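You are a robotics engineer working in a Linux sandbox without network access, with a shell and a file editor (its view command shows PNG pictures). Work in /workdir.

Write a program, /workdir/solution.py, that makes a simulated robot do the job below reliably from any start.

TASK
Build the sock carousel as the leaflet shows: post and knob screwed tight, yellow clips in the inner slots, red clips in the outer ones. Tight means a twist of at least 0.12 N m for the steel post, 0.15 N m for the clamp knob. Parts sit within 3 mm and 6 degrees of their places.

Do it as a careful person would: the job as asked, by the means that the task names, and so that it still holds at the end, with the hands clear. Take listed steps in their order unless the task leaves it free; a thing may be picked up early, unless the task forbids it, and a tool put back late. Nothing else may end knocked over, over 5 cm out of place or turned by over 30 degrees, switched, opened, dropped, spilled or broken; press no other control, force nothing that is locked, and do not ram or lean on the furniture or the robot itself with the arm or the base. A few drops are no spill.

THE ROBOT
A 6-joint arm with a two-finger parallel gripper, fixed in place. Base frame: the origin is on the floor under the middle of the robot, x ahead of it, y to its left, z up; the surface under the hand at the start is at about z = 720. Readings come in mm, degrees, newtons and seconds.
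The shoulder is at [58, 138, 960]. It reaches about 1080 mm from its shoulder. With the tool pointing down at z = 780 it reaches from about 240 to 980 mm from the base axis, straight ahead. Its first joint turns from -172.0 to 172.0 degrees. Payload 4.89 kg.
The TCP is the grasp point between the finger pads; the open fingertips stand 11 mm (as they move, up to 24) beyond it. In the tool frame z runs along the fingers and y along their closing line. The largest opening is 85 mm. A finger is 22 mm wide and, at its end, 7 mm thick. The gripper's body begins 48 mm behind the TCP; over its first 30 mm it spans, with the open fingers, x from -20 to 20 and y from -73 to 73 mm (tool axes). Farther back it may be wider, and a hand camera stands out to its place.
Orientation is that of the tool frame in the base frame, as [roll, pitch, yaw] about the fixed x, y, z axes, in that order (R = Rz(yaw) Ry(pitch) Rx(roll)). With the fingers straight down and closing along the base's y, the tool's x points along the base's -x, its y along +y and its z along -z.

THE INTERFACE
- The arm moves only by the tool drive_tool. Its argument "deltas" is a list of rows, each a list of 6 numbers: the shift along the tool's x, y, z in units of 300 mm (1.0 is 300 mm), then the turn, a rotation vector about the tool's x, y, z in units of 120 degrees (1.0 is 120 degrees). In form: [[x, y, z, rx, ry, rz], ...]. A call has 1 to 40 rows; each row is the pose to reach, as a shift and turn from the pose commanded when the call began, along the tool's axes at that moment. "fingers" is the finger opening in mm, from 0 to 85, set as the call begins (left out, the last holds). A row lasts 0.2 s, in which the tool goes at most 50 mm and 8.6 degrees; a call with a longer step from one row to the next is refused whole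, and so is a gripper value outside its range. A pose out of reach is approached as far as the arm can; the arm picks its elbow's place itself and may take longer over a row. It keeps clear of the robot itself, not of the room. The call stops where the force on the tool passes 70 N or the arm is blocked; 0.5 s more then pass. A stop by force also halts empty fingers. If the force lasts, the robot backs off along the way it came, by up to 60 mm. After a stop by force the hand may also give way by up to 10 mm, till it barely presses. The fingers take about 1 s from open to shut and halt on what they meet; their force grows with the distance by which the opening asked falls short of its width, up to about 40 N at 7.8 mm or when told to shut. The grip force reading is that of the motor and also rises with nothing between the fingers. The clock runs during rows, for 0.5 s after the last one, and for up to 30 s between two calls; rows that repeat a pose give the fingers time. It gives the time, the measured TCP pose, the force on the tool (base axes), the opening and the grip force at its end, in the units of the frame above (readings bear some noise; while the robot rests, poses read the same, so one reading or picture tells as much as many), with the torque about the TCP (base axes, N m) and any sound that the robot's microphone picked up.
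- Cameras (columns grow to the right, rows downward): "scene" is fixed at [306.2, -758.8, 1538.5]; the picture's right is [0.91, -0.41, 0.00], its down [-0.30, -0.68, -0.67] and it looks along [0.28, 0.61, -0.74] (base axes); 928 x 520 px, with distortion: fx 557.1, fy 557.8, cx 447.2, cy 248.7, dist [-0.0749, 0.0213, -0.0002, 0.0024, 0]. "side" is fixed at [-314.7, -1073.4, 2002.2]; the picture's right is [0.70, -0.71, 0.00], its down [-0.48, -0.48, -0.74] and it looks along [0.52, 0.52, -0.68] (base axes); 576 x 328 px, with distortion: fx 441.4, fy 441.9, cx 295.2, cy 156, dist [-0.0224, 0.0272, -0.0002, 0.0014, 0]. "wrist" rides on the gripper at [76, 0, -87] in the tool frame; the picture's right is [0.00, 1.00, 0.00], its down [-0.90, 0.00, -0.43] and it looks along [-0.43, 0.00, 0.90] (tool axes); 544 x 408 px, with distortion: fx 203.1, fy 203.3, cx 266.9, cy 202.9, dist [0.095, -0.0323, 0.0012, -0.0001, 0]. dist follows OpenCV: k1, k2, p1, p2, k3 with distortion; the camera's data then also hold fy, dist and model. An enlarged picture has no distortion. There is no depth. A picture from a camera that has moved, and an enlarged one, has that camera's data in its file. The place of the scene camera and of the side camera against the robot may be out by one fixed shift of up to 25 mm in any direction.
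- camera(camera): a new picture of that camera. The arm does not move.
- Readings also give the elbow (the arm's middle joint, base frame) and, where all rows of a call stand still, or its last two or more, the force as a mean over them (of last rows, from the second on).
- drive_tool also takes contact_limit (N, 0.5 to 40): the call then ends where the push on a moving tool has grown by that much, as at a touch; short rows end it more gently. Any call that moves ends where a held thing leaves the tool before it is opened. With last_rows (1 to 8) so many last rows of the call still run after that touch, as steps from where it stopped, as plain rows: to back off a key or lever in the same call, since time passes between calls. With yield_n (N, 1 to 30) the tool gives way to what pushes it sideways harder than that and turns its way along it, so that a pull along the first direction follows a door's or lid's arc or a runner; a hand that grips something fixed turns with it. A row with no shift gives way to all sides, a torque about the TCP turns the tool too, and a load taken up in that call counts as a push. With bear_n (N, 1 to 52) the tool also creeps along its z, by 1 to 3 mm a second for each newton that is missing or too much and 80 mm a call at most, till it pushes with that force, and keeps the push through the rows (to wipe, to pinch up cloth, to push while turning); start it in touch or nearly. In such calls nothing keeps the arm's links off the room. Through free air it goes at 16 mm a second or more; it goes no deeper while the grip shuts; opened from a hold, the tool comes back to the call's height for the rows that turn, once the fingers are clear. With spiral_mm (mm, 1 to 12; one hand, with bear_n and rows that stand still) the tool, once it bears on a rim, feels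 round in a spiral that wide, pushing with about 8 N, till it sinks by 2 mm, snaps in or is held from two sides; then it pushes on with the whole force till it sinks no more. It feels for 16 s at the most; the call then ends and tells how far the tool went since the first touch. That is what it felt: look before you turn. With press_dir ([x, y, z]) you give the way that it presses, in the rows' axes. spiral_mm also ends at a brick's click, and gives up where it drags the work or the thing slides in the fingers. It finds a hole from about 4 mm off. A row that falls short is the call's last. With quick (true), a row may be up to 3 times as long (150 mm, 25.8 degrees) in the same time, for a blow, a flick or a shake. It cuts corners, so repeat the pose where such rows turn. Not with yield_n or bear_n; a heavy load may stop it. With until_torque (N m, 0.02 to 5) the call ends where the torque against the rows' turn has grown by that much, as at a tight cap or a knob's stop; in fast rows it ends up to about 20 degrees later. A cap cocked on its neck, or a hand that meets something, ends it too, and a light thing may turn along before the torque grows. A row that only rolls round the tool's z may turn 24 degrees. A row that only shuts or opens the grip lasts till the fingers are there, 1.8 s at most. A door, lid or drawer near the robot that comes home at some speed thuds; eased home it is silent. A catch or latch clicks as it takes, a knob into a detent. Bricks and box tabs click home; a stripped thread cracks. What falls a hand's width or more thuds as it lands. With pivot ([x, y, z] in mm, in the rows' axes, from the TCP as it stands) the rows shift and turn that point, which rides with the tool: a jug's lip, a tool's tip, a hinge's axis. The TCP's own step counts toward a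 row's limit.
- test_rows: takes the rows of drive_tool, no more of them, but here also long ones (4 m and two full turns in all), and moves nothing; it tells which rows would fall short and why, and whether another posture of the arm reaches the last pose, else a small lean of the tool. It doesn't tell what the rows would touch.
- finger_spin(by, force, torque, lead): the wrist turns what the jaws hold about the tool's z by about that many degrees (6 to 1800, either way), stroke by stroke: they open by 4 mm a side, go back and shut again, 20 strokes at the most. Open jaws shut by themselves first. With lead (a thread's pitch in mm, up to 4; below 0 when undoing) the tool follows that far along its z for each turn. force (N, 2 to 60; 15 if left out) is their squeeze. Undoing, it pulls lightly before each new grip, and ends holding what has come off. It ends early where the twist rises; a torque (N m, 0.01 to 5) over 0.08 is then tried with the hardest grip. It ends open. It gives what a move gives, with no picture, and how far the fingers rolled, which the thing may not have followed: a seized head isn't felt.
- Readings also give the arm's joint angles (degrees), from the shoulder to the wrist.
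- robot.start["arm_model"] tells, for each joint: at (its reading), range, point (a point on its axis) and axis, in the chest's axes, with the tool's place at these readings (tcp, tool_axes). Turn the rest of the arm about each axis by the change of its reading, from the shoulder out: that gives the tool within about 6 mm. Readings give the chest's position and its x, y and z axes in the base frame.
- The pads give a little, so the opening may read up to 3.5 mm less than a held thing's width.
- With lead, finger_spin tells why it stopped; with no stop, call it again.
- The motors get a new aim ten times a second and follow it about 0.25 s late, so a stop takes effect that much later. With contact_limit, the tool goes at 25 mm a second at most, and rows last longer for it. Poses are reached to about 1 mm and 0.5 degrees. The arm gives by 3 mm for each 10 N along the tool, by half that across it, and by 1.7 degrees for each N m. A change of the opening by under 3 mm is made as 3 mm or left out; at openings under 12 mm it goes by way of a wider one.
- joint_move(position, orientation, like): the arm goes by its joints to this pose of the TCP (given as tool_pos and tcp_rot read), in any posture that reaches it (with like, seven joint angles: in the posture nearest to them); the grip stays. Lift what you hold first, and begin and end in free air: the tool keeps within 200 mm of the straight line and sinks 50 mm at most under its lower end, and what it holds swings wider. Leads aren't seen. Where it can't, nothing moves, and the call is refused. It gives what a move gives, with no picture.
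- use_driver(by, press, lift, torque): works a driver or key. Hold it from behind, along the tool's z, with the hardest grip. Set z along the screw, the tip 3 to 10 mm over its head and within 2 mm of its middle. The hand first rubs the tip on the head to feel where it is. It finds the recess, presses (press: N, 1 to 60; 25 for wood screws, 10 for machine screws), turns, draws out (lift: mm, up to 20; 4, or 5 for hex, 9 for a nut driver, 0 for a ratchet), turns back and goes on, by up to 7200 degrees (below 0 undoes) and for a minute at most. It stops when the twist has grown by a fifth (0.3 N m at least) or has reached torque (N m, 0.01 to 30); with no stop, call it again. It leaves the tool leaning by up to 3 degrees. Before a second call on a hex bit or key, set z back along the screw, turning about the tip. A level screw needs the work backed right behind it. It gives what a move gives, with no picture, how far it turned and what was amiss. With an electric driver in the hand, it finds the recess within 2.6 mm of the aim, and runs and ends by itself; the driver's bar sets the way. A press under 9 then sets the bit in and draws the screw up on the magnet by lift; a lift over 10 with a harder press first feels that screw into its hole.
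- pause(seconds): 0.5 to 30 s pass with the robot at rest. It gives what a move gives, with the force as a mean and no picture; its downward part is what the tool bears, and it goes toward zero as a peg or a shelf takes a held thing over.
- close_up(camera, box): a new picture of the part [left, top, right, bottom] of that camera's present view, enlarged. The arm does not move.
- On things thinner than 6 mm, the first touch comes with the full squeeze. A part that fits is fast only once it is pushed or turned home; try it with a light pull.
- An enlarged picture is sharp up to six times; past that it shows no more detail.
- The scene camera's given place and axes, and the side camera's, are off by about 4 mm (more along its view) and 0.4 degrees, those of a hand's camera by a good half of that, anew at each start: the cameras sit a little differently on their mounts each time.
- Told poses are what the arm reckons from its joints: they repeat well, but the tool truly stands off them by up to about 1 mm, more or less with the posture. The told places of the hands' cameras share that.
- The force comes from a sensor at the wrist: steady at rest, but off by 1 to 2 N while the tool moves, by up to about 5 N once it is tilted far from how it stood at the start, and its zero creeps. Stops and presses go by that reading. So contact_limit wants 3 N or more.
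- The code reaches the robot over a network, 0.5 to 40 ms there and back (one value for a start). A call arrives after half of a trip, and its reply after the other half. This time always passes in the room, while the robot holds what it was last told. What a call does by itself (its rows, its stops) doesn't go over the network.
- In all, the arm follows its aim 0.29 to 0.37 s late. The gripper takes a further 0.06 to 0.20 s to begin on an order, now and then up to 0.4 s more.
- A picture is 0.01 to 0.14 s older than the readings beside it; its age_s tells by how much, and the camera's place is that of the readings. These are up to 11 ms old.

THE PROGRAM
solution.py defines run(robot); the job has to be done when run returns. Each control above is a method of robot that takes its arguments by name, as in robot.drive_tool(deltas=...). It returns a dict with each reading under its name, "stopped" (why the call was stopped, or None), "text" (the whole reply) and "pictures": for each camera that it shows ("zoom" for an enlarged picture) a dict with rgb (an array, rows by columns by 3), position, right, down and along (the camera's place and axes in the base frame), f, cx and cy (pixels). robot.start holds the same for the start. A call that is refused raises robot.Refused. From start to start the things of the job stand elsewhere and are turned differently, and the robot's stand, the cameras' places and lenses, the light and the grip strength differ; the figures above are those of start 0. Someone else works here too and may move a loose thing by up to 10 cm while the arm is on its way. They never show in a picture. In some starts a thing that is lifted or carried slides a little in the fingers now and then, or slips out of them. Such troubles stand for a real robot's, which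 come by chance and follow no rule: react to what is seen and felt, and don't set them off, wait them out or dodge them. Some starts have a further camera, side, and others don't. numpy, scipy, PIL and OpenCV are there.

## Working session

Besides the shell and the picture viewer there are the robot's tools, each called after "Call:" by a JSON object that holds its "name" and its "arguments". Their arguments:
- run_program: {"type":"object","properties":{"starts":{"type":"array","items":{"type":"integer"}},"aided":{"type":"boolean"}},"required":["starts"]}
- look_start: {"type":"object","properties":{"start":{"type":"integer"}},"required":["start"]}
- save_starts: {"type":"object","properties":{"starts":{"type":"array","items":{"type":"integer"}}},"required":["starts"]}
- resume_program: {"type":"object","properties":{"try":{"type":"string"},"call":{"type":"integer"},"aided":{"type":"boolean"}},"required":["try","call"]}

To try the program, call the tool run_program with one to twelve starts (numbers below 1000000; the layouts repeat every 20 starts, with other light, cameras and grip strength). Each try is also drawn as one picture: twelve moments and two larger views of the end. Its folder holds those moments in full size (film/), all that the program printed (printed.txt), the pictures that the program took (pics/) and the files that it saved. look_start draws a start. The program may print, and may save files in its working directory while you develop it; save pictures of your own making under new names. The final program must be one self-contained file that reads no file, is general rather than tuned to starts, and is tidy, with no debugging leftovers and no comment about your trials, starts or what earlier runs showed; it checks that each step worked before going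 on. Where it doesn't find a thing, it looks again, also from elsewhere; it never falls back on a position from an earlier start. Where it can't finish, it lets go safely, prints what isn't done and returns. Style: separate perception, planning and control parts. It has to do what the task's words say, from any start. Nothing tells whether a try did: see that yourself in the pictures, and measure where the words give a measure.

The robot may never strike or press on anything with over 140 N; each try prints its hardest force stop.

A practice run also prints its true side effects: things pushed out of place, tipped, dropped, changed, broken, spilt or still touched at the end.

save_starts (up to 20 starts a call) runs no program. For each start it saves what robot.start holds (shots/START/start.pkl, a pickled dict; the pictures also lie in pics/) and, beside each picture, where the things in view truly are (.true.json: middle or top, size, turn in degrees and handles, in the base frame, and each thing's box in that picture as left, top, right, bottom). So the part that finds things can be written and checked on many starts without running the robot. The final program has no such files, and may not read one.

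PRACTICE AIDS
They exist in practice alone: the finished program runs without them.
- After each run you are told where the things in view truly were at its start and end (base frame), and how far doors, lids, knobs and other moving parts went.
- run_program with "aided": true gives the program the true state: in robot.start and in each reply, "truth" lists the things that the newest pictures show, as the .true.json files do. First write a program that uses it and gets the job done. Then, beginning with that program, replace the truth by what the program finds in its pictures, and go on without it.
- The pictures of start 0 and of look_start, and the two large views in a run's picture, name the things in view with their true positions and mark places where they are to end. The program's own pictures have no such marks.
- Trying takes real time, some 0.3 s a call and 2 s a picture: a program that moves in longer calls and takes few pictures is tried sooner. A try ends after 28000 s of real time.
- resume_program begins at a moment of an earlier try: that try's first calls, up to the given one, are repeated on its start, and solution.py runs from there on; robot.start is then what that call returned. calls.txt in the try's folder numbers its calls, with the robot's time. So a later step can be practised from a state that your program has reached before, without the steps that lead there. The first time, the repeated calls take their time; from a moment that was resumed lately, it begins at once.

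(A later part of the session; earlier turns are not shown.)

```bash
cd /workdir && wc -l src/*.py dev/*.py && cat build.sh
```

```text
   165 src/a_geometry.py
   136 src/b_parts.py
   356 src/c_perception.py
   381 src/d_planning.py
   156 src/e_control.py
   182 src/f_scout.py
   259 src/g_job.py
    14 dev/cam.py
    81 dev/fit0.py
    21 dev/g_arm.py
    27 dev/g_fix.py
    12 dev/g_hub.py
    15 dev/g_hub2.py
    37 dev/g_rest.py
    91 dev/harness.py
    20 dev/lib.py
    13 dev/mont.py
    21 dev/ortho0.py
    19 dev/t_dims.py
    19 dev/t_plan.py
    27 dev/t_survey.py
  2052 total
#!/bin/bash
# build.sh final | build.sh dev [resume.pkl] [stop-text] [experiment.py]
cd /workdir
if [ "$1" = final ]; then cat src/*.py > solution.py
else { cat src/*.py dev/harness.py; echo "RESUME='${2:+/workdir/$2}'; STOP='$3'; EXPERIMENT=None"; [ -n "$4" ] && cat "$4"; } > solution.py; fi
python3 -m py_compile solution.py && wc -l solution.py
```

```bash
cd /workdir && cat src/a_geometry.py src/b_parts.py
```

```text
"""Builds the sock carousel: post, hub, five arms, cover, knob, yellow clips, red clips.

Parts: geometry and part models, perception, planning, control, and the job itself.
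Lengths are in mm, angles in degrees, forces in N.
"""
import collections
import functools
import itertools

import cv2
import numpy as np
from scipy import ndimage
from scipy.spatial import ConvexHull, cKDTree
from scipy.spatial.transform import Rotation

# ======================================================================================
# Geometry
# ======================================================================================
X, Y, Z = np.eye(3)


def unit(v):
    return np.asarray(v, float) / max(np.linalg.norm(v), 1e-9)


def wrap(angle, period=360.0):
    return (angle + period / 2) % period - period / 2


def bearing(v):
    return float(np.degrees(np.arctan2(v[1], v[0])))


def heading(angle):
    return np.array([np.cos(np.radians(angle)), np.sin(np.radians(angle)), 0.0])


def angle_between(a, b):
    return float(np.degrees(np.arccos(np.clip(unit(a) @ unit(b), -1, 1))))


def rotation(vector):
    return cv2.Rodrigues(np.radians(np.asarray(vector, float)))[0]


def rotation_vector(matrix):
    return Rotation.from_matrix(matrix).as_rotvec(degrees=True)


class Pose:
    """A rigid transform."""

    def __init__(self, p=(0, 0, 0), R=None):
        self.p = np.array(p, float)
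        self.R = np.eye(3) if R is None else np.array(R, float)

    def __matmul__(self, other):
        return Pose(self.R @ other.p + self.p, self.R @ other.R)

    def __call__(self, points):
        return np.asarray(points, float) @ self.R.T + self.p

    def inv(self):
        return Pose(-self.R.T @ self.p, self.R.T)

    def shifted(self, shift):
        return Pose(self.p + shift, self.R)

    def turned(self, vector, about=None):
        """Turned by a rotation vector in the outer frame, about a point (its own origin by default)."""
        about, turn = self.p if about is None else np.asarray(about, float), rotation(vector)
        return Pose(about + turn @ (self.p - about), turn @ self.R)

    def towards(self, other, share):
        turn = rotation(share * rotation_vector(other.R @ self.R.T))
        return Pose(self.p + share * (other.p - self.p), turn @ self.R)

    def apart(self, other):
        """Distance and angle to another pose."""
        return np.linalg.norm(other.p - self.p), np.linalg.norm(rotation_vector(other.R @ self.R.T))

    @property
    def yaw(self):
        return bearing(self.R[:, 0])

    @property
    def tilt(self):
        return angle_between(self.R[:, 2], Z)


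def upright(p, yaw=0.0):
    return Pose(p, rotation(yaw * Z))


def twist(q):
    return Pose(q[:3], rotation(q[3:6]))


def axes_from(z, y):
    """Right-handed axes with the given z and a y as near as can be to the given one."""
    z = unit(z)
    x = unit(np.cross(y, z))
    return np.column_stack([x, np.cross(z, x), z])


def pointing_down(yaw):
    """Tool axes with the fingers down and the hand camera looking towards the bearing yaw."""
    return rotation(yaw * Z) @ np.diag([-1.0, 1.0, -1.0])


def circle(radius, count=32):
    a = np.linspace(0, 2 * np.pi, count, endpoint=False)
    return radius * np.column_stack([np.cos(a), np.sin(a)])


def rectangle(x0, x1, y0, y1):
    return np.array([[x0, y0], [x1, y0], [x1, y1], [x0, y1]], float)


def rounded(x0, x1, y0, y1, radius):
    a = np.radians([[180], [270], [0], [90]] + np.linspace(0, 90, 4))
    corners = rectangle(x0 + radius, x1 - radius, y0 + radius, y1 - radius)
    return (corners[:, None] + radius * np.stack([np.cos(a), np.sin(a)], -1)).reshape(-1, 2)


def layers(*levels):
    """The corners of a convex solid, from pairs of an outline and its height."""
    return np.vstack([np.column_stack([outline, np.full(len(outline), z)]) for outline, z in levels])


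def box(x0, x1, y0, y1, z0, z1):
    return layers((rectangle(x0, x1, y0, y1), z0), (rectangle(x0, x1, y0, y1), z1))


def lathe(*profile, count=32):
    return layers(*[(circle(radius, count), z) for radius, z in profile])


def ramp(values, low, high):
    """0 at low, 1 at high, linear between."""
    return np.clip((values - low) / (high - low), 0, 1)


def surface(solid, spacing):
    """Points spread over the faces of a convex solid."""
    points = [solid]
    for a, b, c in solid[ConvexHull(solid).simplices]:
        steps = int(2 * max(np.linalg.norm([b - a, c - a, c - b], axis=1)) / spacing) + 1
        u, v = np.mgrid[:steps + 1, :steps + 1].reshape(2, -1) / steps
        points.append((a + np.outer(u, b - a) + np.outer(v, c - a))[u + v < 1.0001])
    points = np.vstack(points)
    return points[np.unique(np.round(points / spacing), axis=0, return_index=True)[1]]


def box_distance(points, boxes):
    """The least distance from any of the points to any box (rows of low and high corners); below 0 inside."""
    if not len(points):
        return np.inf
    beyond = np.maximum(boxes[:, None, 0] - points, points - boxes[:, None, 1])
    return float((np.linalg.norm(np.maximum(beyond, 0), axis=2) + np.minimum(beyond.max(2), 0)).min())


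def segment_distance(points, a, b):
    share = np.clip((points - a) @ (b - a) / ((b - a) @ (b - a)), 0, 1)
    return np.linalg.norm(points - a - np.outer(share, b - a), axis=1)


# ======================================================================================
# Models of the parts, the things around them, and the hand
# ======================================================================================
TABLE_HEIGHT = 720.0
THREAD_LEAD = 1.25
POST_SEAT, HUB_SEAT, COVER_SEAT, KNOB_SEAT = 24.0, 144.0, 186.0, 196.0     # above the foot's underside
SHAFT_LENGTH, POST_LENGTH = 120.0, 184.0
IN_STAND, IN_RACK = Pose(5 * Z), Pose(70 * Z)                               # how the post and the clips are laid out
INNER_SLOT, OUTER_SLOT = 67.0, 122.0                                        # along an arm, from its peg
POCKETS = [upright(18 * heading(72 * k) + 42 * Z, 72 * k) for k in range(5)]   # the arms' poses on the hub
CAROUSEL_RADIUS = 165.0
PALM = -47.0
HAND_CAMERA = Pose((76, 0, -87), axes_from((-0.4315, 0, 0.9021), (-0.9021, 0, -0.4315)))


def finger_tip(gap):
    """How far the fingertips stand beyond the TCP at this opening."""
    return np.sqrt(57.5 ** 2 - (gap / 2 - 5.7) ** 2) - 33


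def finger_boxes(gap):
    half, tip = gap / 2, finger_tip(gap)
    right = np.array([[(-11, half, tip - 8), (11, half + 7.5, tip)],
                      [(-11, half, tip - 40), (11, half + 13.5, tip - 7)],
                      [(-14, half + 2, tip - 58), (14, half + 24, tip - 38)],
                      [(-19, half + 12, tip - 70), (19, half + 33, tip - 44)]])
    left = right.copy()
    left[:, :, 1] = -right[:, ::-1, 1]
    return np.vstack([right, left])


BODY_BOXES = np.array([[(-20, -66, -95), (20, 66, PALM - 1)],
                       [(-40, -40, -150), (40, 40, -72)],
                       [(-57, -20, -128), (-38, 20, -84)],
                       [(30, -20, -128), (104, 20, -76)]], float)


class Shape:
    """A kind of thing: its colour, convex solids, the rims of its blind holes, and how it can rest.

    period is the turn about its own z that leaves it the same (0 for a round thing), trials the turns that
    look alike from afar; rests are rotation vectors from upright, the usual one first.
    """

    def __init__(self, name, colour, solids, rims=(), period=0, trials=(0,), rests=((0, 0, 0),), spacing=4.0):
        self.name, self.colour, self.solids, self.rims = name, colour, solids, rims
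        self.period, self.trials, self.spacing = period, trials, spacing
        self.corners = np.vstack(solids)
        self.centre = (self.corners.min(0) + self.corners.max(0)) / 2
        self.radius = np.linalg.norm(self.corners - self.centre, axis=1).max()
        self.rests = [self.resting(rotation(vector)) for vector in rests]

    def cloud(self):
        return np.vstack([surface(solid, self.spacing) for solid in self.solids])

    def resting(self, R):
        """Its pose with these axes when it lies on z = 0 with its middle over the origin."""
        middle = R @ self.centre
        return Pose((-middle[0], -middle[1], -(self.corners @ R[2]).min()), R)


def slab(outline, z0, z1, edge):
    """A convex outline drawn out from z0 to z1, with chamfers of the given size."""
    low, high = outline.min(0), outline.max(0)
    inner = (low + high) / 2 + (outline - (low + high) / 2) * (1 - 2 * edge / (high - low))
    return layers((inner, z0), (outline, z0 + edge), (outline, z1 - edge), (inner, z1))


def arm_solids():
    def piece(*outline):
        return slab(np.array(outline, float), -10, 0, 0.4)

    end = rounded(130.65, 146, -12, 12, 5)[4:12]
    bar = np.array([(22, 5.65), (141, 5.65), (141, 12), (22, 12)])
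    return [piece((-5, -6), (12, -6), (12, 6), (-5, 6)),
            piece((10, -6), (22, -12), (58.35, -12), (58.35, 12), (22, 12), (10, 6)),
            piece(*rectangle(75.65, 113.35, -12, 12)), piece((130.65, -12), *end, (130.65, 12)),
            piece(*bar), piece(*bar * (1, -1)),
            layers((rectangle(-5, 5, -5, 5), -9), (rectangle(-5, 5, -5, 5), -35), (rectangle(-4, 4, -4, 4), -36))]


def clip_shape(colour):
    head = slab(rounded(-13, 13, -9, 9, 2), 0, 12, 1.1)
    body = layers((rectangle(-8, 8, -5, 5), 1), (rectangle(-8, 8, -5, 5), -54), (rectangle(-4, 4, -5, 5), -64))
    shape = Shape(colour + " clip", colour, [head, body], period=180, trials=(0, 45, 90, 135),
                  rests=[(86.5, 0, 0), (0, 85, 0)])
    shape.rests.insert(0, IN_RACK)
    return shape


ON_SIDE, OVER = (90, 0, 0), (180, 0, 0)
FOOT = Shape("foot", "teal", [lathe((72, 0), (72, 11), (70, 13), count=64), lathe((15, 12), (14, 24))])
POST = Shape("post", "steel", [lathe((11, 0), (11, SHAFT_LENGTH), count=24),
                               lathe((4, SHAFT_LENGTH), (4, POST_LENGTH - 1), (3, POST_LENGTH), count=16)],
             rests=[(0, 0, 0), ON_SIDE])
POST_TOP = Shape("post's top", "white", [lathe((11, SHAFT_LENGTH - 0.5), (11, SHAFT_LENGTH), count=24),
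                                         POST.solids[1]])
POST_LYING = Shape("post", "white", POST.solids)
HUB = Shape("hub", "teal", [slab(circle(29, 48), 0, 32, 1)],
            [pocket(layers((rectangle(-5.35, 5.35, -5.35, 5.35), -10))) for pocket in POCKETS]
            + [layers((circle(4.55, 12), 32))], period=72, trials=(0, 18, 36, 54), rests=[(0, 0, 0), OVER, ON_SIDE])
ARM = Shape("arm", "white", arm_solids(), period=360, trials=(0, 180),
            rests=[(0, 10.4, 0), OVER, ON_SIDE, (-90, 0, 0)])
COVER = Shape("cover", "white", [slab(circle(28, 48), 0, 10, 1)], [layers((circle(4.55, 12), 10))])
KNOB = Shape("knob", "teal", [lathe((16.2, 4), (16.2, 17.5), (11, 20.5), (4, 22)), lathe((10, 0), (10, 4))],
             rests=[(0, 0, 0), OVER, ON_SIDE])
YELLOW_CLIP, RED_CLIP = clip_shape("yellow"), clip_shape("red")
TRAY = Shape("tray", "wood", [box(-135, 135, -57, 57, 0, 4), box(-135, 135, 53, 61, 0, 30),
                              box(-135, 135, -61, -53, 0, 30)], period=180)
RACK = Shape("rack", "wood", [box(-125, 125, -22.5, 22.5, 0, 32)], period=180, spacing=6)
STAND = Shape("stand", "wood", [box(-35, 35, -35, 35, 0, 28)], period=90, spacing=6)
LEAFLET = Shape("leaflet", "white", [layers((rectangle(0, 195, -215, 215), 0), (rectangle(144, 150, -215, 215), 272))],
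                spacing=10)
LEAFLET_SHADE = Shape("ground behind the leaflet", "white", [layers((rectangle(0, 1, -215, 215), 0),
                                                                    (rectangle(700, 701, -480, 480), 1))])
PARTS = {POST: 1, HUB: 1, ARM: 5, COVER: 1, KNOB: 1, YELLOW_CLIP: 5, RED_CLIP: 5}      # in the leaflet's order
CLIP_SLOTS = {YELLOW_CLIP: INNER_SLOT, RED_CLIP: OUTER_SLOT}
FIXTURES = {TRAY: 1, RACK: 2, STAND: 1}


class Thing:
    """One thing in the room, where it is believed to be."""

    def __init__(self, shape, pose):
        self.shape, self.pose, self.fitted = shape, pose, False

    @property
    def middle(self):
        return self.pose(self.shape.centre)

    @property
    def cloud(self):
        return self.pose(self.shape.cloud)
```

```bash
cd /workdir && cat src/d_planning.py
```

```text
# ======================================================================================
# Planning
# ======================================================================================
HOVER = 70.0        # how far the hand stands back from a grip while it looks
ROOM = 20.0         # clearance kept on the way


class Reach:
    """The arm's kinematics, with the elbow up and the wrist as it starts."""
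    ROLL_LIMIT = 166.0

    def __init__(self, start):
        model = start["arm_model"]
        chest = Pose(start["chest position"], np.transpose(start["chest axes"]))
        points, axes = chest(model["point"]), np.array(model["axis"]) @ chest.R.T
        self.base = points[0]
        self.sides = (points - self.base) @ axes[1]
        flat = points - np.outer(self.sides, axes[1])
        self.upper, self.fore = np.linalg.norm(flat[3] - flat[1]), np.linalg.norm(flat[4] - flat[3])
        self.wrist = abs((points[6] - points[5]) @ axes[5])
        self.hand = (chest(model["tcp"]) - points[5]) @ axes[6]

    def posture(self, p, R):
        """The wrist's two corners, the arm's plane, its span and the last joint's angle, for many poses at once."""
        wrist = p - self.hand * R[..., 2]
        out = wrist - self.base
        swing = np.arctan2(out[..., 1], out[..., 0]) - np.arcsin(
            np.minimum(self.sides[5] / np.hypot(out[..., 0], out[..., 1]), 1))
        across = np.stack([-np.sin(swing), np.cos(swing), 0 * swing], -1)
        back = np.cross(across, R[..., 2])
        bend = np.linalg.norm(back, axis=-1)
        corner = wrist + self.wrist * back / np.maximum(bend, 1e-6)[..., None]
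        span = np.linalg.norm(corner - self.sides[5] * across - self.base, axis=-1)
        roll = np.degrees(np.arctan2(-(back * R[..., 1]).sum(-1), (back * R[..., 0]).sum(-1)))
        return Posture(wrist, corner, across, bend, span, roll)

    def strain(self, p, R):
        """0 for an easy pose, more towards the arm's limits, and inf beyond them."""
        posture, longest = self.posture(p, R), self.upper + self.fore - 10
        able = (posture.span < longest) & (posture.span > 230) & (posture.bend > 0.45)
        effort = 3 * ramp(posture.span, longest - 50, longest) + 2 * ramp(posture.bend, 0.8, 0.45)
        effort = effort + 2 * ramp(abs(posture.roll), 130, self.ROLL_LIMIT) + (posture.roll / 150) ** 2
        return np.where(able & (abs(posture.roll) < self.ROLL_LIMIT), effort, np.inf)

    def reaches(self, tool, spare=0.0):
        posture = self.posture(tool.p, tool.R)
        return 220 < posture.span < self.upper + self.fore - 4 - spare and posture.bend > 0.4

    def roll(self, tool):
        return float(self.posture(tool.p, tool.R).roll)

    def rolled(self, tool, roll):
        """The same place and direction of the tool, with the last joint at this angle."""
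        return tool @ upright((0, 0, 0), roll - self.roll(tool))

    def links(self, tool):
        """The arm's links, each as two ends and a radius."""
        wrist, corner, across, _, span, _ = self.posture(tool.p, tool.R)
        end = corner - (self.sides[5] - self.sides[4]) * across
        line = unit(end - self.sides[4] * across - self.base)
        along = min((self.upper ** 2 - self.fore ** 2 + span ** 2) / (2 * span), self.upper)
        elbow = self.base + along * line + np.sqrt(self.upper ** 2 - along ** 2) * np.cross(line, across)
        return [(tool(-175 * Z), wrist - 15 * tool.R[:, 2], 45), (wrist, corner, 48), (corner, end - 12 * across, 50),
                (end, elbow + self.sides[3] * across, 48),
                (elbow + self.sides[1] * across, self.base + self.sides[1] * across, 62)]

    def sweep(self, start, goal):
        """Closely spaced poses from one to another, round the base, with the last joint turning evenly."""
        rolls = self.roll(start), self.roll(goal)
        a, b = start.p - self.base, goal.p - self.base
        count = int(max(np.linalg.norm(b - a) / 14, abs(rolls[1] - rolls[0]) / 2.5,
                        angle_between(start.R[:, 2], goal.R[:, 2]) / 2.5)) + 1
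        poses = []
        for share in np.linspace(0, 1, count + 1)[1:]:
            def between(first, last):
                return first + share * (last - first)

            radius, turn = between(np.hypot(*a[:2]), np.hypot(*b[:2])), between(bearing(a), bearing(b))
            along = between(rotation((turn - bearing(a)) * Z) @ start.R[:, 2],
                            rotation((turn - bearing(b)) * Z) @ goal.R[:, 2])
            tool = Pose(self.base + radius * heading(turn) + between(a[2], b[2]) * Z,
                        axes_from(along, heading(turn + 90)))
            poses.append(self.rolled(tool, between(*rolls)))
        return poses


Posture = collections.namedtuple("Posture", "wrist corner across bend span roll")
Grip = collections.namedtuple("Grip", "tool held width dislike")
Grip.__doc__ = "The tool's pose in a part's frame as the fingers shut and once they hold it, and the part's width."
Route = collections.namedtuple("Route", "cost grip opening goal final")


def pinches(shape, width, face, spots, leans, depths, turns=(0,), frame=Pose(), sides=(1,), dislike=0.0):
    """Grips that close along the frame's y on a face (a rectangle in its x and z).

    The fingers come from above, leaning about y, and reach a depth beyond each spot (x, z).
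    """
    tip, face = finger_tip(width), rectangle(*face).astype(np.float32)
    pad = np.insert(rectangle(-11, 11, tip - 36, tip), 1, 0, axis=1)
    boxes = np.vstack([finger_boxes(width + 1.5), BODY_BOXES + [[-3.0], [3.0]]])
    found = []
    for (x, z), lean, depth, side in itertools.product(spots, leans, depths, sides):
        along = rotation(lean * Y) @ -Z
        tool = Pose(np.array([x, 0, z]) + along * (depth - tip), axes_from(along, side * Y))
        area = cv2.intersectConvexConvex(pad.dot(tool.R.T)[:, ::2].astype(np.float32) + tool.p[::2].astype(np.float32),
                                         face)[0]
        if area > 25 and box_distance((frame @ tool).inv()(shape.cloud), boxes) > 0:
            found.append((frame @ tool, area))
    most = max(area for _, area in found)
    tools = [(upright((0, 0, 0), turn) @ tool, area) for tool, area in found for turn in turns]
    return [Grip(tool, tool, width, dislike + min(0.8 * (most / area - 1), 5)) for tool, area in tools]


def arm_grips():
    leans, grips = np.arange(-180, 180, 15) + 0.0, []
    for along, side in itertools.product((33, 48, 70, 94, 128), (1, -1)):
        dislike = (along - 33) / 18 + 4 * (side < 0)
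        across = pinches(ARM, 24, (22, 141, -10, 0), [(along, -5)], np.append(leans, (5, -5, 10, -10)), (8, 3, -2, -6),
                         sides=(side,), dislike=dislike)
        askew = [grip._replace(tool=grip.tool.turned(roll * X, about=(0, 0, -5)), dislike=grip.dislike + 3)
                 for grip in across for roll in (-18, 18) if grip.tool.R[2, 2] < -0.8]
        edgewise = pinches(ARM, 10, (22, 141, -12, 12), [(along, 0)], leans, (9, 2), sides=(side,),
                           frame=Pose(-5 * Z, rotation(90 * X)), dislike=dislike + 4)
        grips += across + askew + edgewise
    return grips


def clip_grips(shape):
    leans = np.arange(-90, 91, 10) + 0.0
    return (pinches(shape, 18, (-11, 11, 1, 11), [(0, 6)], leans, (4, 0), (0, 180))
            + pinches(shape, 26, (-7, 7, 1, 11), [(0, 6)], leans, (4, 0), (0, 180), upright((0, 0, 0), 90), dislike=3))


@functools.lru_cache(None)
def grips_of(shape):
    """All the ways to hold a shape, and the same as arrays."""
    around, every_way, slanted = np.arange(0, 360, 15), np.arange(-180, 180, 15) + 0.0, np.arange(-40, 41, 8) + 0.0
    grips = {
        FOOT: lambda: pinches(FOOT, 8, (-3, 3, 24, 36), [(0, 30)], slanted, (4.5, 1), around),
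        POST: lambda: pinches(POST, 8, (-3, 3, 122, 183), [(0, 150)], every_way, (12,), around)
        + pinches(POST, 22, (-3, 3, 0, 120), [(0, 100)], every_way, (8, 3), around),
        HUB: lambda: pinches(HUB, 58, (-3, 3, 1, 31), [(0, 18)], every_way, (9, 4), around),
        COVER: lambda: pinches(COVER, 56, (-3, 3, 1, 9), [(0, 5), (-6, 5), (6, 5)], slanted, (3.2, 1.5, -0.5), around),
        KNOB: lambda: pinches(KNOB, 32.5, (-5, 5, 4, 17), [(0, 11)], every_way, (8, 5, 2), around),
        ARM: arm_grips,
    }.get(shape, lambda: clip_grips(shape))()
    return grips, np.array([grip.dislike for grip in grips])


class Obstacles:
    """The table and the things on it, as far as they are in the way."""

    def __init__(self, things, level, reach):
        self.level, self.reach = level, reach
        self.points = np.vstack([thing.cloud for thing in things] + [[0, 0, -1000.0]])
        self.tree, self.sparse = cKDTree(self.points), self.points[::4]

    def clearance(self, tool, gap, load=None):
        """The room round the hand, the arm and a load (points in the tool's frame)."""
        fingers = finger_boxes(gap)
        boxes = np.vstack([fingers, BODY_BOXES + [[-4.0], [4.0]]])
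        near = tool.inv()(self.points)
        near = near[((near > boxes[:, 0].min(0) - ROOM - 5) & (near < boxes[:, 1].max(0) + ROOM + 5)).all(1)]
        lowest = tool.p[2] + (boxes * tool.R[2]).min(1).sum(1).min()
        room = min(box_distance(near, boxes), lowest - self.level)
        for a, b, radius in self.reach.links(tool):
            room = min(room, min(segment_distance(self.sparse, a, b).min(), a[2] - self.level) - radius - 8)
        if load is not None:
            points = tool(load)
            room = min(room, self.tree.query(points, distance_upper_bound=2 * ROOM)[0].min(),
                       points[:, 2].min() - self.level)
        return room

    def in_sight(self, eye, point):
        return segment_distance(self.points, eye, point + 25 * unit(eye - point)).min() > 8

    def above(self, tool, height):
        """The pose raised to a height, and drawn in as far as the arm needs."""
        raised = tool.shifted(max(height - tool.p[2], 0) * Z)
        inward = -heading(bearing(tool.p - self.reach.base))
        for _ in range(30 if raised.p[2] > tool.p[2] else 0):
            if self.reach.reaches(raised, 15):
                break
            raised = raised.shifted(10 * inward)
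        return raised

    def way(self, start, goal, gap, load=None):
        """The legs of the lowest clear way from one pose to another, or None."""
        ends = [(end.p, min(self.clearance(end, gap, load) - 1.5, ROOM)) for end in (start, goal)]

        def clear(tool):
            needed = min([ROOM] + [room + 0.2 * max(np.linalg.norm(tool.p - p) - 70, 0) for p, room in ends])
            return self.reach.reaches(tool) and self.clearance(tool, gap, load) >= needed

        for height in np.arange(min(start.p[2], goal.p[2]), self.level + 480, 35):
            corners = [start, self.above(start, height), self.above(goal, height), goal]
            legs = [self.reach.sweep(a, b) for a, b in zip(corners, corners[1:]) if max(a.apart(b)) > 0.01]
            if all(clear(tool) for leg in legs for tool in leg[::-2]):
                return legs
        return None


def awkwardness(reach, p, R, rise):
    """The cost of many tool poses, from which the tool must also rise and draw back."""
    lean = np.degrees(np.arccos(np.clip(-R[:, 2, 2], -1, 1)))
    glance = np.degrees(np.arccos(np.clip(-R[:, 2] @ HAND_CAMERA.R[:, 2], -1, 1)))
    cost = (lean / 22) ** 2 + (R[:, 2, 1] / 0.25) ** 2 + (np.maximum(glance - 50, 0) / 15) ** 2
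    strain = np.max([reach.strain(p + shift, R) for shift in (0, (rise + 40) * Z, -HOVER * R[..., 2])], axis=0)
    return np.where(lean < 95, cost + strain, np.inf)


class Stance:
    """What it costs to hold a shape by each of its grips while it stands at one of some poses.

    rise is how far it must be lifted along its z to come free; None for a thing that is picked up where it lies.
    """

    def __init__(self, shape, poses, obstacles, rise=None):
        self.grips, self.poses, self.obstacles, self.rise = grips_of(shape)[0], poses, obstacles, rise
        self.tools = [grip.tool if rise is None else grip.held for grip in self.grips]
        own_p, own_R = np.array([tool.p for tool in self.tools]), np.array([tool.R for tool in self.tools])
        self.bound = np.column_stack([awkwardness(obstacles.reach, pose(own_p), pose.R @ own_R, rise or 0)
                                      for pose in poses])
        self.known = {}

    def check(self, number, pose):
        """The cost of the tightness round one grip, and the opening that suits it."""
        tool, width, room = pose @ self.tools[number], self.grips[number].width, self.obstacles.clearance
        shut = room(tool, width)
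        if shut < 1:
            return np.inf, None
        for opening, cost in ((width + 14, 0), (width + 8, 1)):
            opened = min(room(tool @ Pose(-back * Z), opening) for back in (0, 20, 45, HOVER))
            if opened >= 1 and room(tool.shifted(((self.rise or 0) + 35) * Z), width) >= 1:
                return cost + 2 * ramp(min(shut + 3, opened), 9, 1), opening
        return np.inf, None

    def best(self, number):
        """The cost, opening and pose that are best for one grip."""
        if number not in self.known:
            best = np.inf, None, None
            for column in np.argsort(self.bound[number])[:8]:
                if self.bound[number, column] + 0.5 >= best[0]:
                    break
                cost, opening = self.check(number, self.poses[column])
                if self.bound[number, column] + cost < best[0]:
                    best = self.bound[number, column] + cost, opening, self.poses[column]
            self.known[number] = best
        return self.known[number]


def transfer(source, target, dislike, ceiling=np.inf, final=True):
    """The cheapest grip that works in two stances."""
    bound = dislike + source.bound.min(1) + target.bound.min(1)
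    best = Route(ceiling, None, None, None, final)
    for number in np.argsort(bound)[:1200]:
        if bound[number] + 0.5 >= best.cost:
            break
        cost, opening, _ = source.best(number)
        if cost < np.inf:
            more, _, goal = target.best(number)
            if dislike[number] + cost + more < best.cost:
                best = Route(dislike[number] + cost + more, source.grips[number], opening, goal, final)
    return best


class World:
    """Everything that is known about the table, and the plans that follow from it."""
    REGRIP_COST = 9.0

    def __init__(self, reach):
        self.reach, self.level, self.table, self.things = reach, TABLE_HEIGHT, None, []
        self.shunned = []

    def all(self, shape, fitted=None):
        return [thing for thing in self.things if thing.shape is shape and fitted in (None, thing.fitted)]

    def carousel(self):
        return [thing for thing in self.things if thing.fitted]

    def move_carousel(self, motion):
        for thing in self.carousel():
            thing.pose = motion @ thing.pose

    def settle(self, thing, pose):
        """Takes a new measure of a fitted part, and moves what it carries along."""
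        motion = pose @ thing.pose.inv()
        for other in self.carousel():
            near = np.linalg.norm((other.middle - thing.middle)[:2]) < 60
            if other is thing or thing.shape is HUB and other.shape is ARM or (
                    thing.shape is ARM and other.shape in CLIP_SLOTS and near):
                other.pose = motion @ other.pose

    def obstacles(self, *without):
        return Obstacles([thing for thing in self.things if thing not in without], self.level, self.reach)

    def dislike(self, shape):
        """The grips' own costs, and more for those near one that has failed."""
        grips, dislike = grips_of(shape)
        for failed in (grip for other, grip in self.shunned if other is shape):
            dislike = dislike + [4.0 * (np.trace(grip.tool.R.T @ failed.tool.R) > 2.9) for grip in grips]
        return dislike

    def route(self, thing, goals, rise):
        """How to take a thing to one of its goals or, failing that, to a place where it can be gripped anew."""
        shape, obstacles, dislike = thing.shape, self.obstacles(thing), self.dislike(thing.shape)
        source, target = Stance(shape, [thing.pose], obstacles), Stance(shape, goals, obstacles, rise)
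        best = transfer(source, target, dislike)
        total = best.cost
        if total > self.REGRIP_COST + 6 and shape in LAYOVERS:
            for pose in self.layovers(thing):
                ceiling = total - self.REGRIP_COST
                onward = transfer(Stance(shape, [pose], obstacles), target, dislike, ceiling)
                if onward.grip is not None:
                    first = transfer(source, Stance(shape, [pose], obstacles, 0), 0.4 * dislike,
                                     ceiling - onward.cost, final=False)
                    if first.grip is not None:
                        best, total = first, first.cost + onward.cost + self.REGRIP_COST
        return best if best.grip is not None else None

    def ground(self, without, margin):
        """Spots on the table at least a margin from its edges, and how far each is from the things on it."""
        spots = np.mgrid[300:900:15, -600:600:15].reshape(2, -1).T.astype(float)
        spots = spots[[cv2.pointPolygonTest(self.table, tuple(spot), True) > margin for spot in spots]]
        flat = np.vstack([thing.cloud[::2, :2] for thing in self.things if thing not in without])
        return np.insert(spots, 2, self.level, axis=1), cKDTree(flat).query(spots)[0]

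    def layovers(self, thing):
        """Poses in free places of the table in which a thing can be left for a moment."""
        spots, room = self.ground([thing], thing.shape.radius + 25)
        radius = np.hypot(*spots[:, :2].T)
        worth = np.minimum(room, 150) - 0.4 * np.maximum(abs(radius - 640) - 90, 0)
        worth -= 0.03 * np.linalg.norm(spots - thing.middle, axis=1)
        poses = []
        for _ in range(2):
            best = worth.argmax()
            worth[np.linalg.norm(spots - spots[best], axis=1) < 150] = -np.inf
            for rest, yaw in itertools.product(LAYOVERS[thing.shape], range(0, 360, 30)):
                pose = upright(spots[best], yaw) @ thing.shape.resting(rotation(rest))
                if np.linalg.norm(pose(thing.shape.corners)[:, :2] - spots[best, :2], axis=1).max() + 8 < room[best]:
                    poses.append(pose)
        return poses

    def site(self, farthest, wanted):
        """A place for the carousel within a radius, which leaves the wanted things free to be picked up."""
        foot = self.all(FOOT)[0]
        spots, room = self.ground(self.carousel(), 90)
        radius = np.hypot(*spots[:, :2].T)
        cost = np.linalg.norm(spots - foot.pose.p, axis=1) / 100 + np.maximum(radius - farthest, 0) / 12
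        cost += np.maximum(560 - radius, 0) / 30 + 2 * ramp(room, 115, 82) + np.where(room < 82, np.inf, 0)
        for thing in wanted:
            cost += 4 * ramp(np.linalg.norm((spots - thing.middle)[:, :2], axis=1), 270, 120) ** 2
        for thing in self.things:
            high = thing.cloud[thing.cloud[:, 2] > self.level + 115, :2]
            if len(high) and not thing.fitted and thing.shape is not POST:
                cost += 20 * ramp(cKDTree(high).query(spots[:, :2])[0], CAROUSEL_RADIUS + 70, CAROUSEL_RADIUS)
        return spots[cost.argmin()] if len(cost) and cost.min() < np.inf else None

    def lift_over(self, site):
        """How high the carousel must be lifted on a straight way to a site."""
        start = self.all(FOOT)[0].pose.p
        points = self.obstacles(*self.carousel()).points
        under = points[segment_distance(points * (1, 1, 0), start * (1, 1, 0), site * (1, 1, 0)) < 78]
        return max(under[:, 2].max(initial=0) + 10 - self.level, 5.0)

    def viewpoint(self, point, distance, now, gap, yaws=None, leans=(0, -20, 20, -40), load=None, without=()):
        """A pose near the present one from which the hand camera sees a point, or None."""
        obstacles, ray = self.obstacles(*without), unit((-0.3, 0, 1))
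        facing = bearing(-now.R[:, 0])
        yaws = facing + np.array([0, 30, -30, 60, -60, 100, -100, 140, -140, 180]) if yaws is None else yaws
        for farther, lean, yaw in itertools.product((0, 60, 140), leans, yaws):
            R = pointing_down(yaw) @ rotation(lean * Y)
            tool = Pose(point - R @ (HAND_CAMERA.p + (distance + farther) * ray), R)
            if self.reach.strain(tool.p, R) < np.inf and obstacles.clearance(tool, gap, load) > 15:
                return tool
        return None


LAYOVERS = {ARM: [(0, 10.4, 0), (0, -90, 0)], HUB: [(0, 0, 0), ON_SIDE], KNOB: [(0, 0, 0), ON_SIDE], COVER: [(0, 0, 0)]}
```

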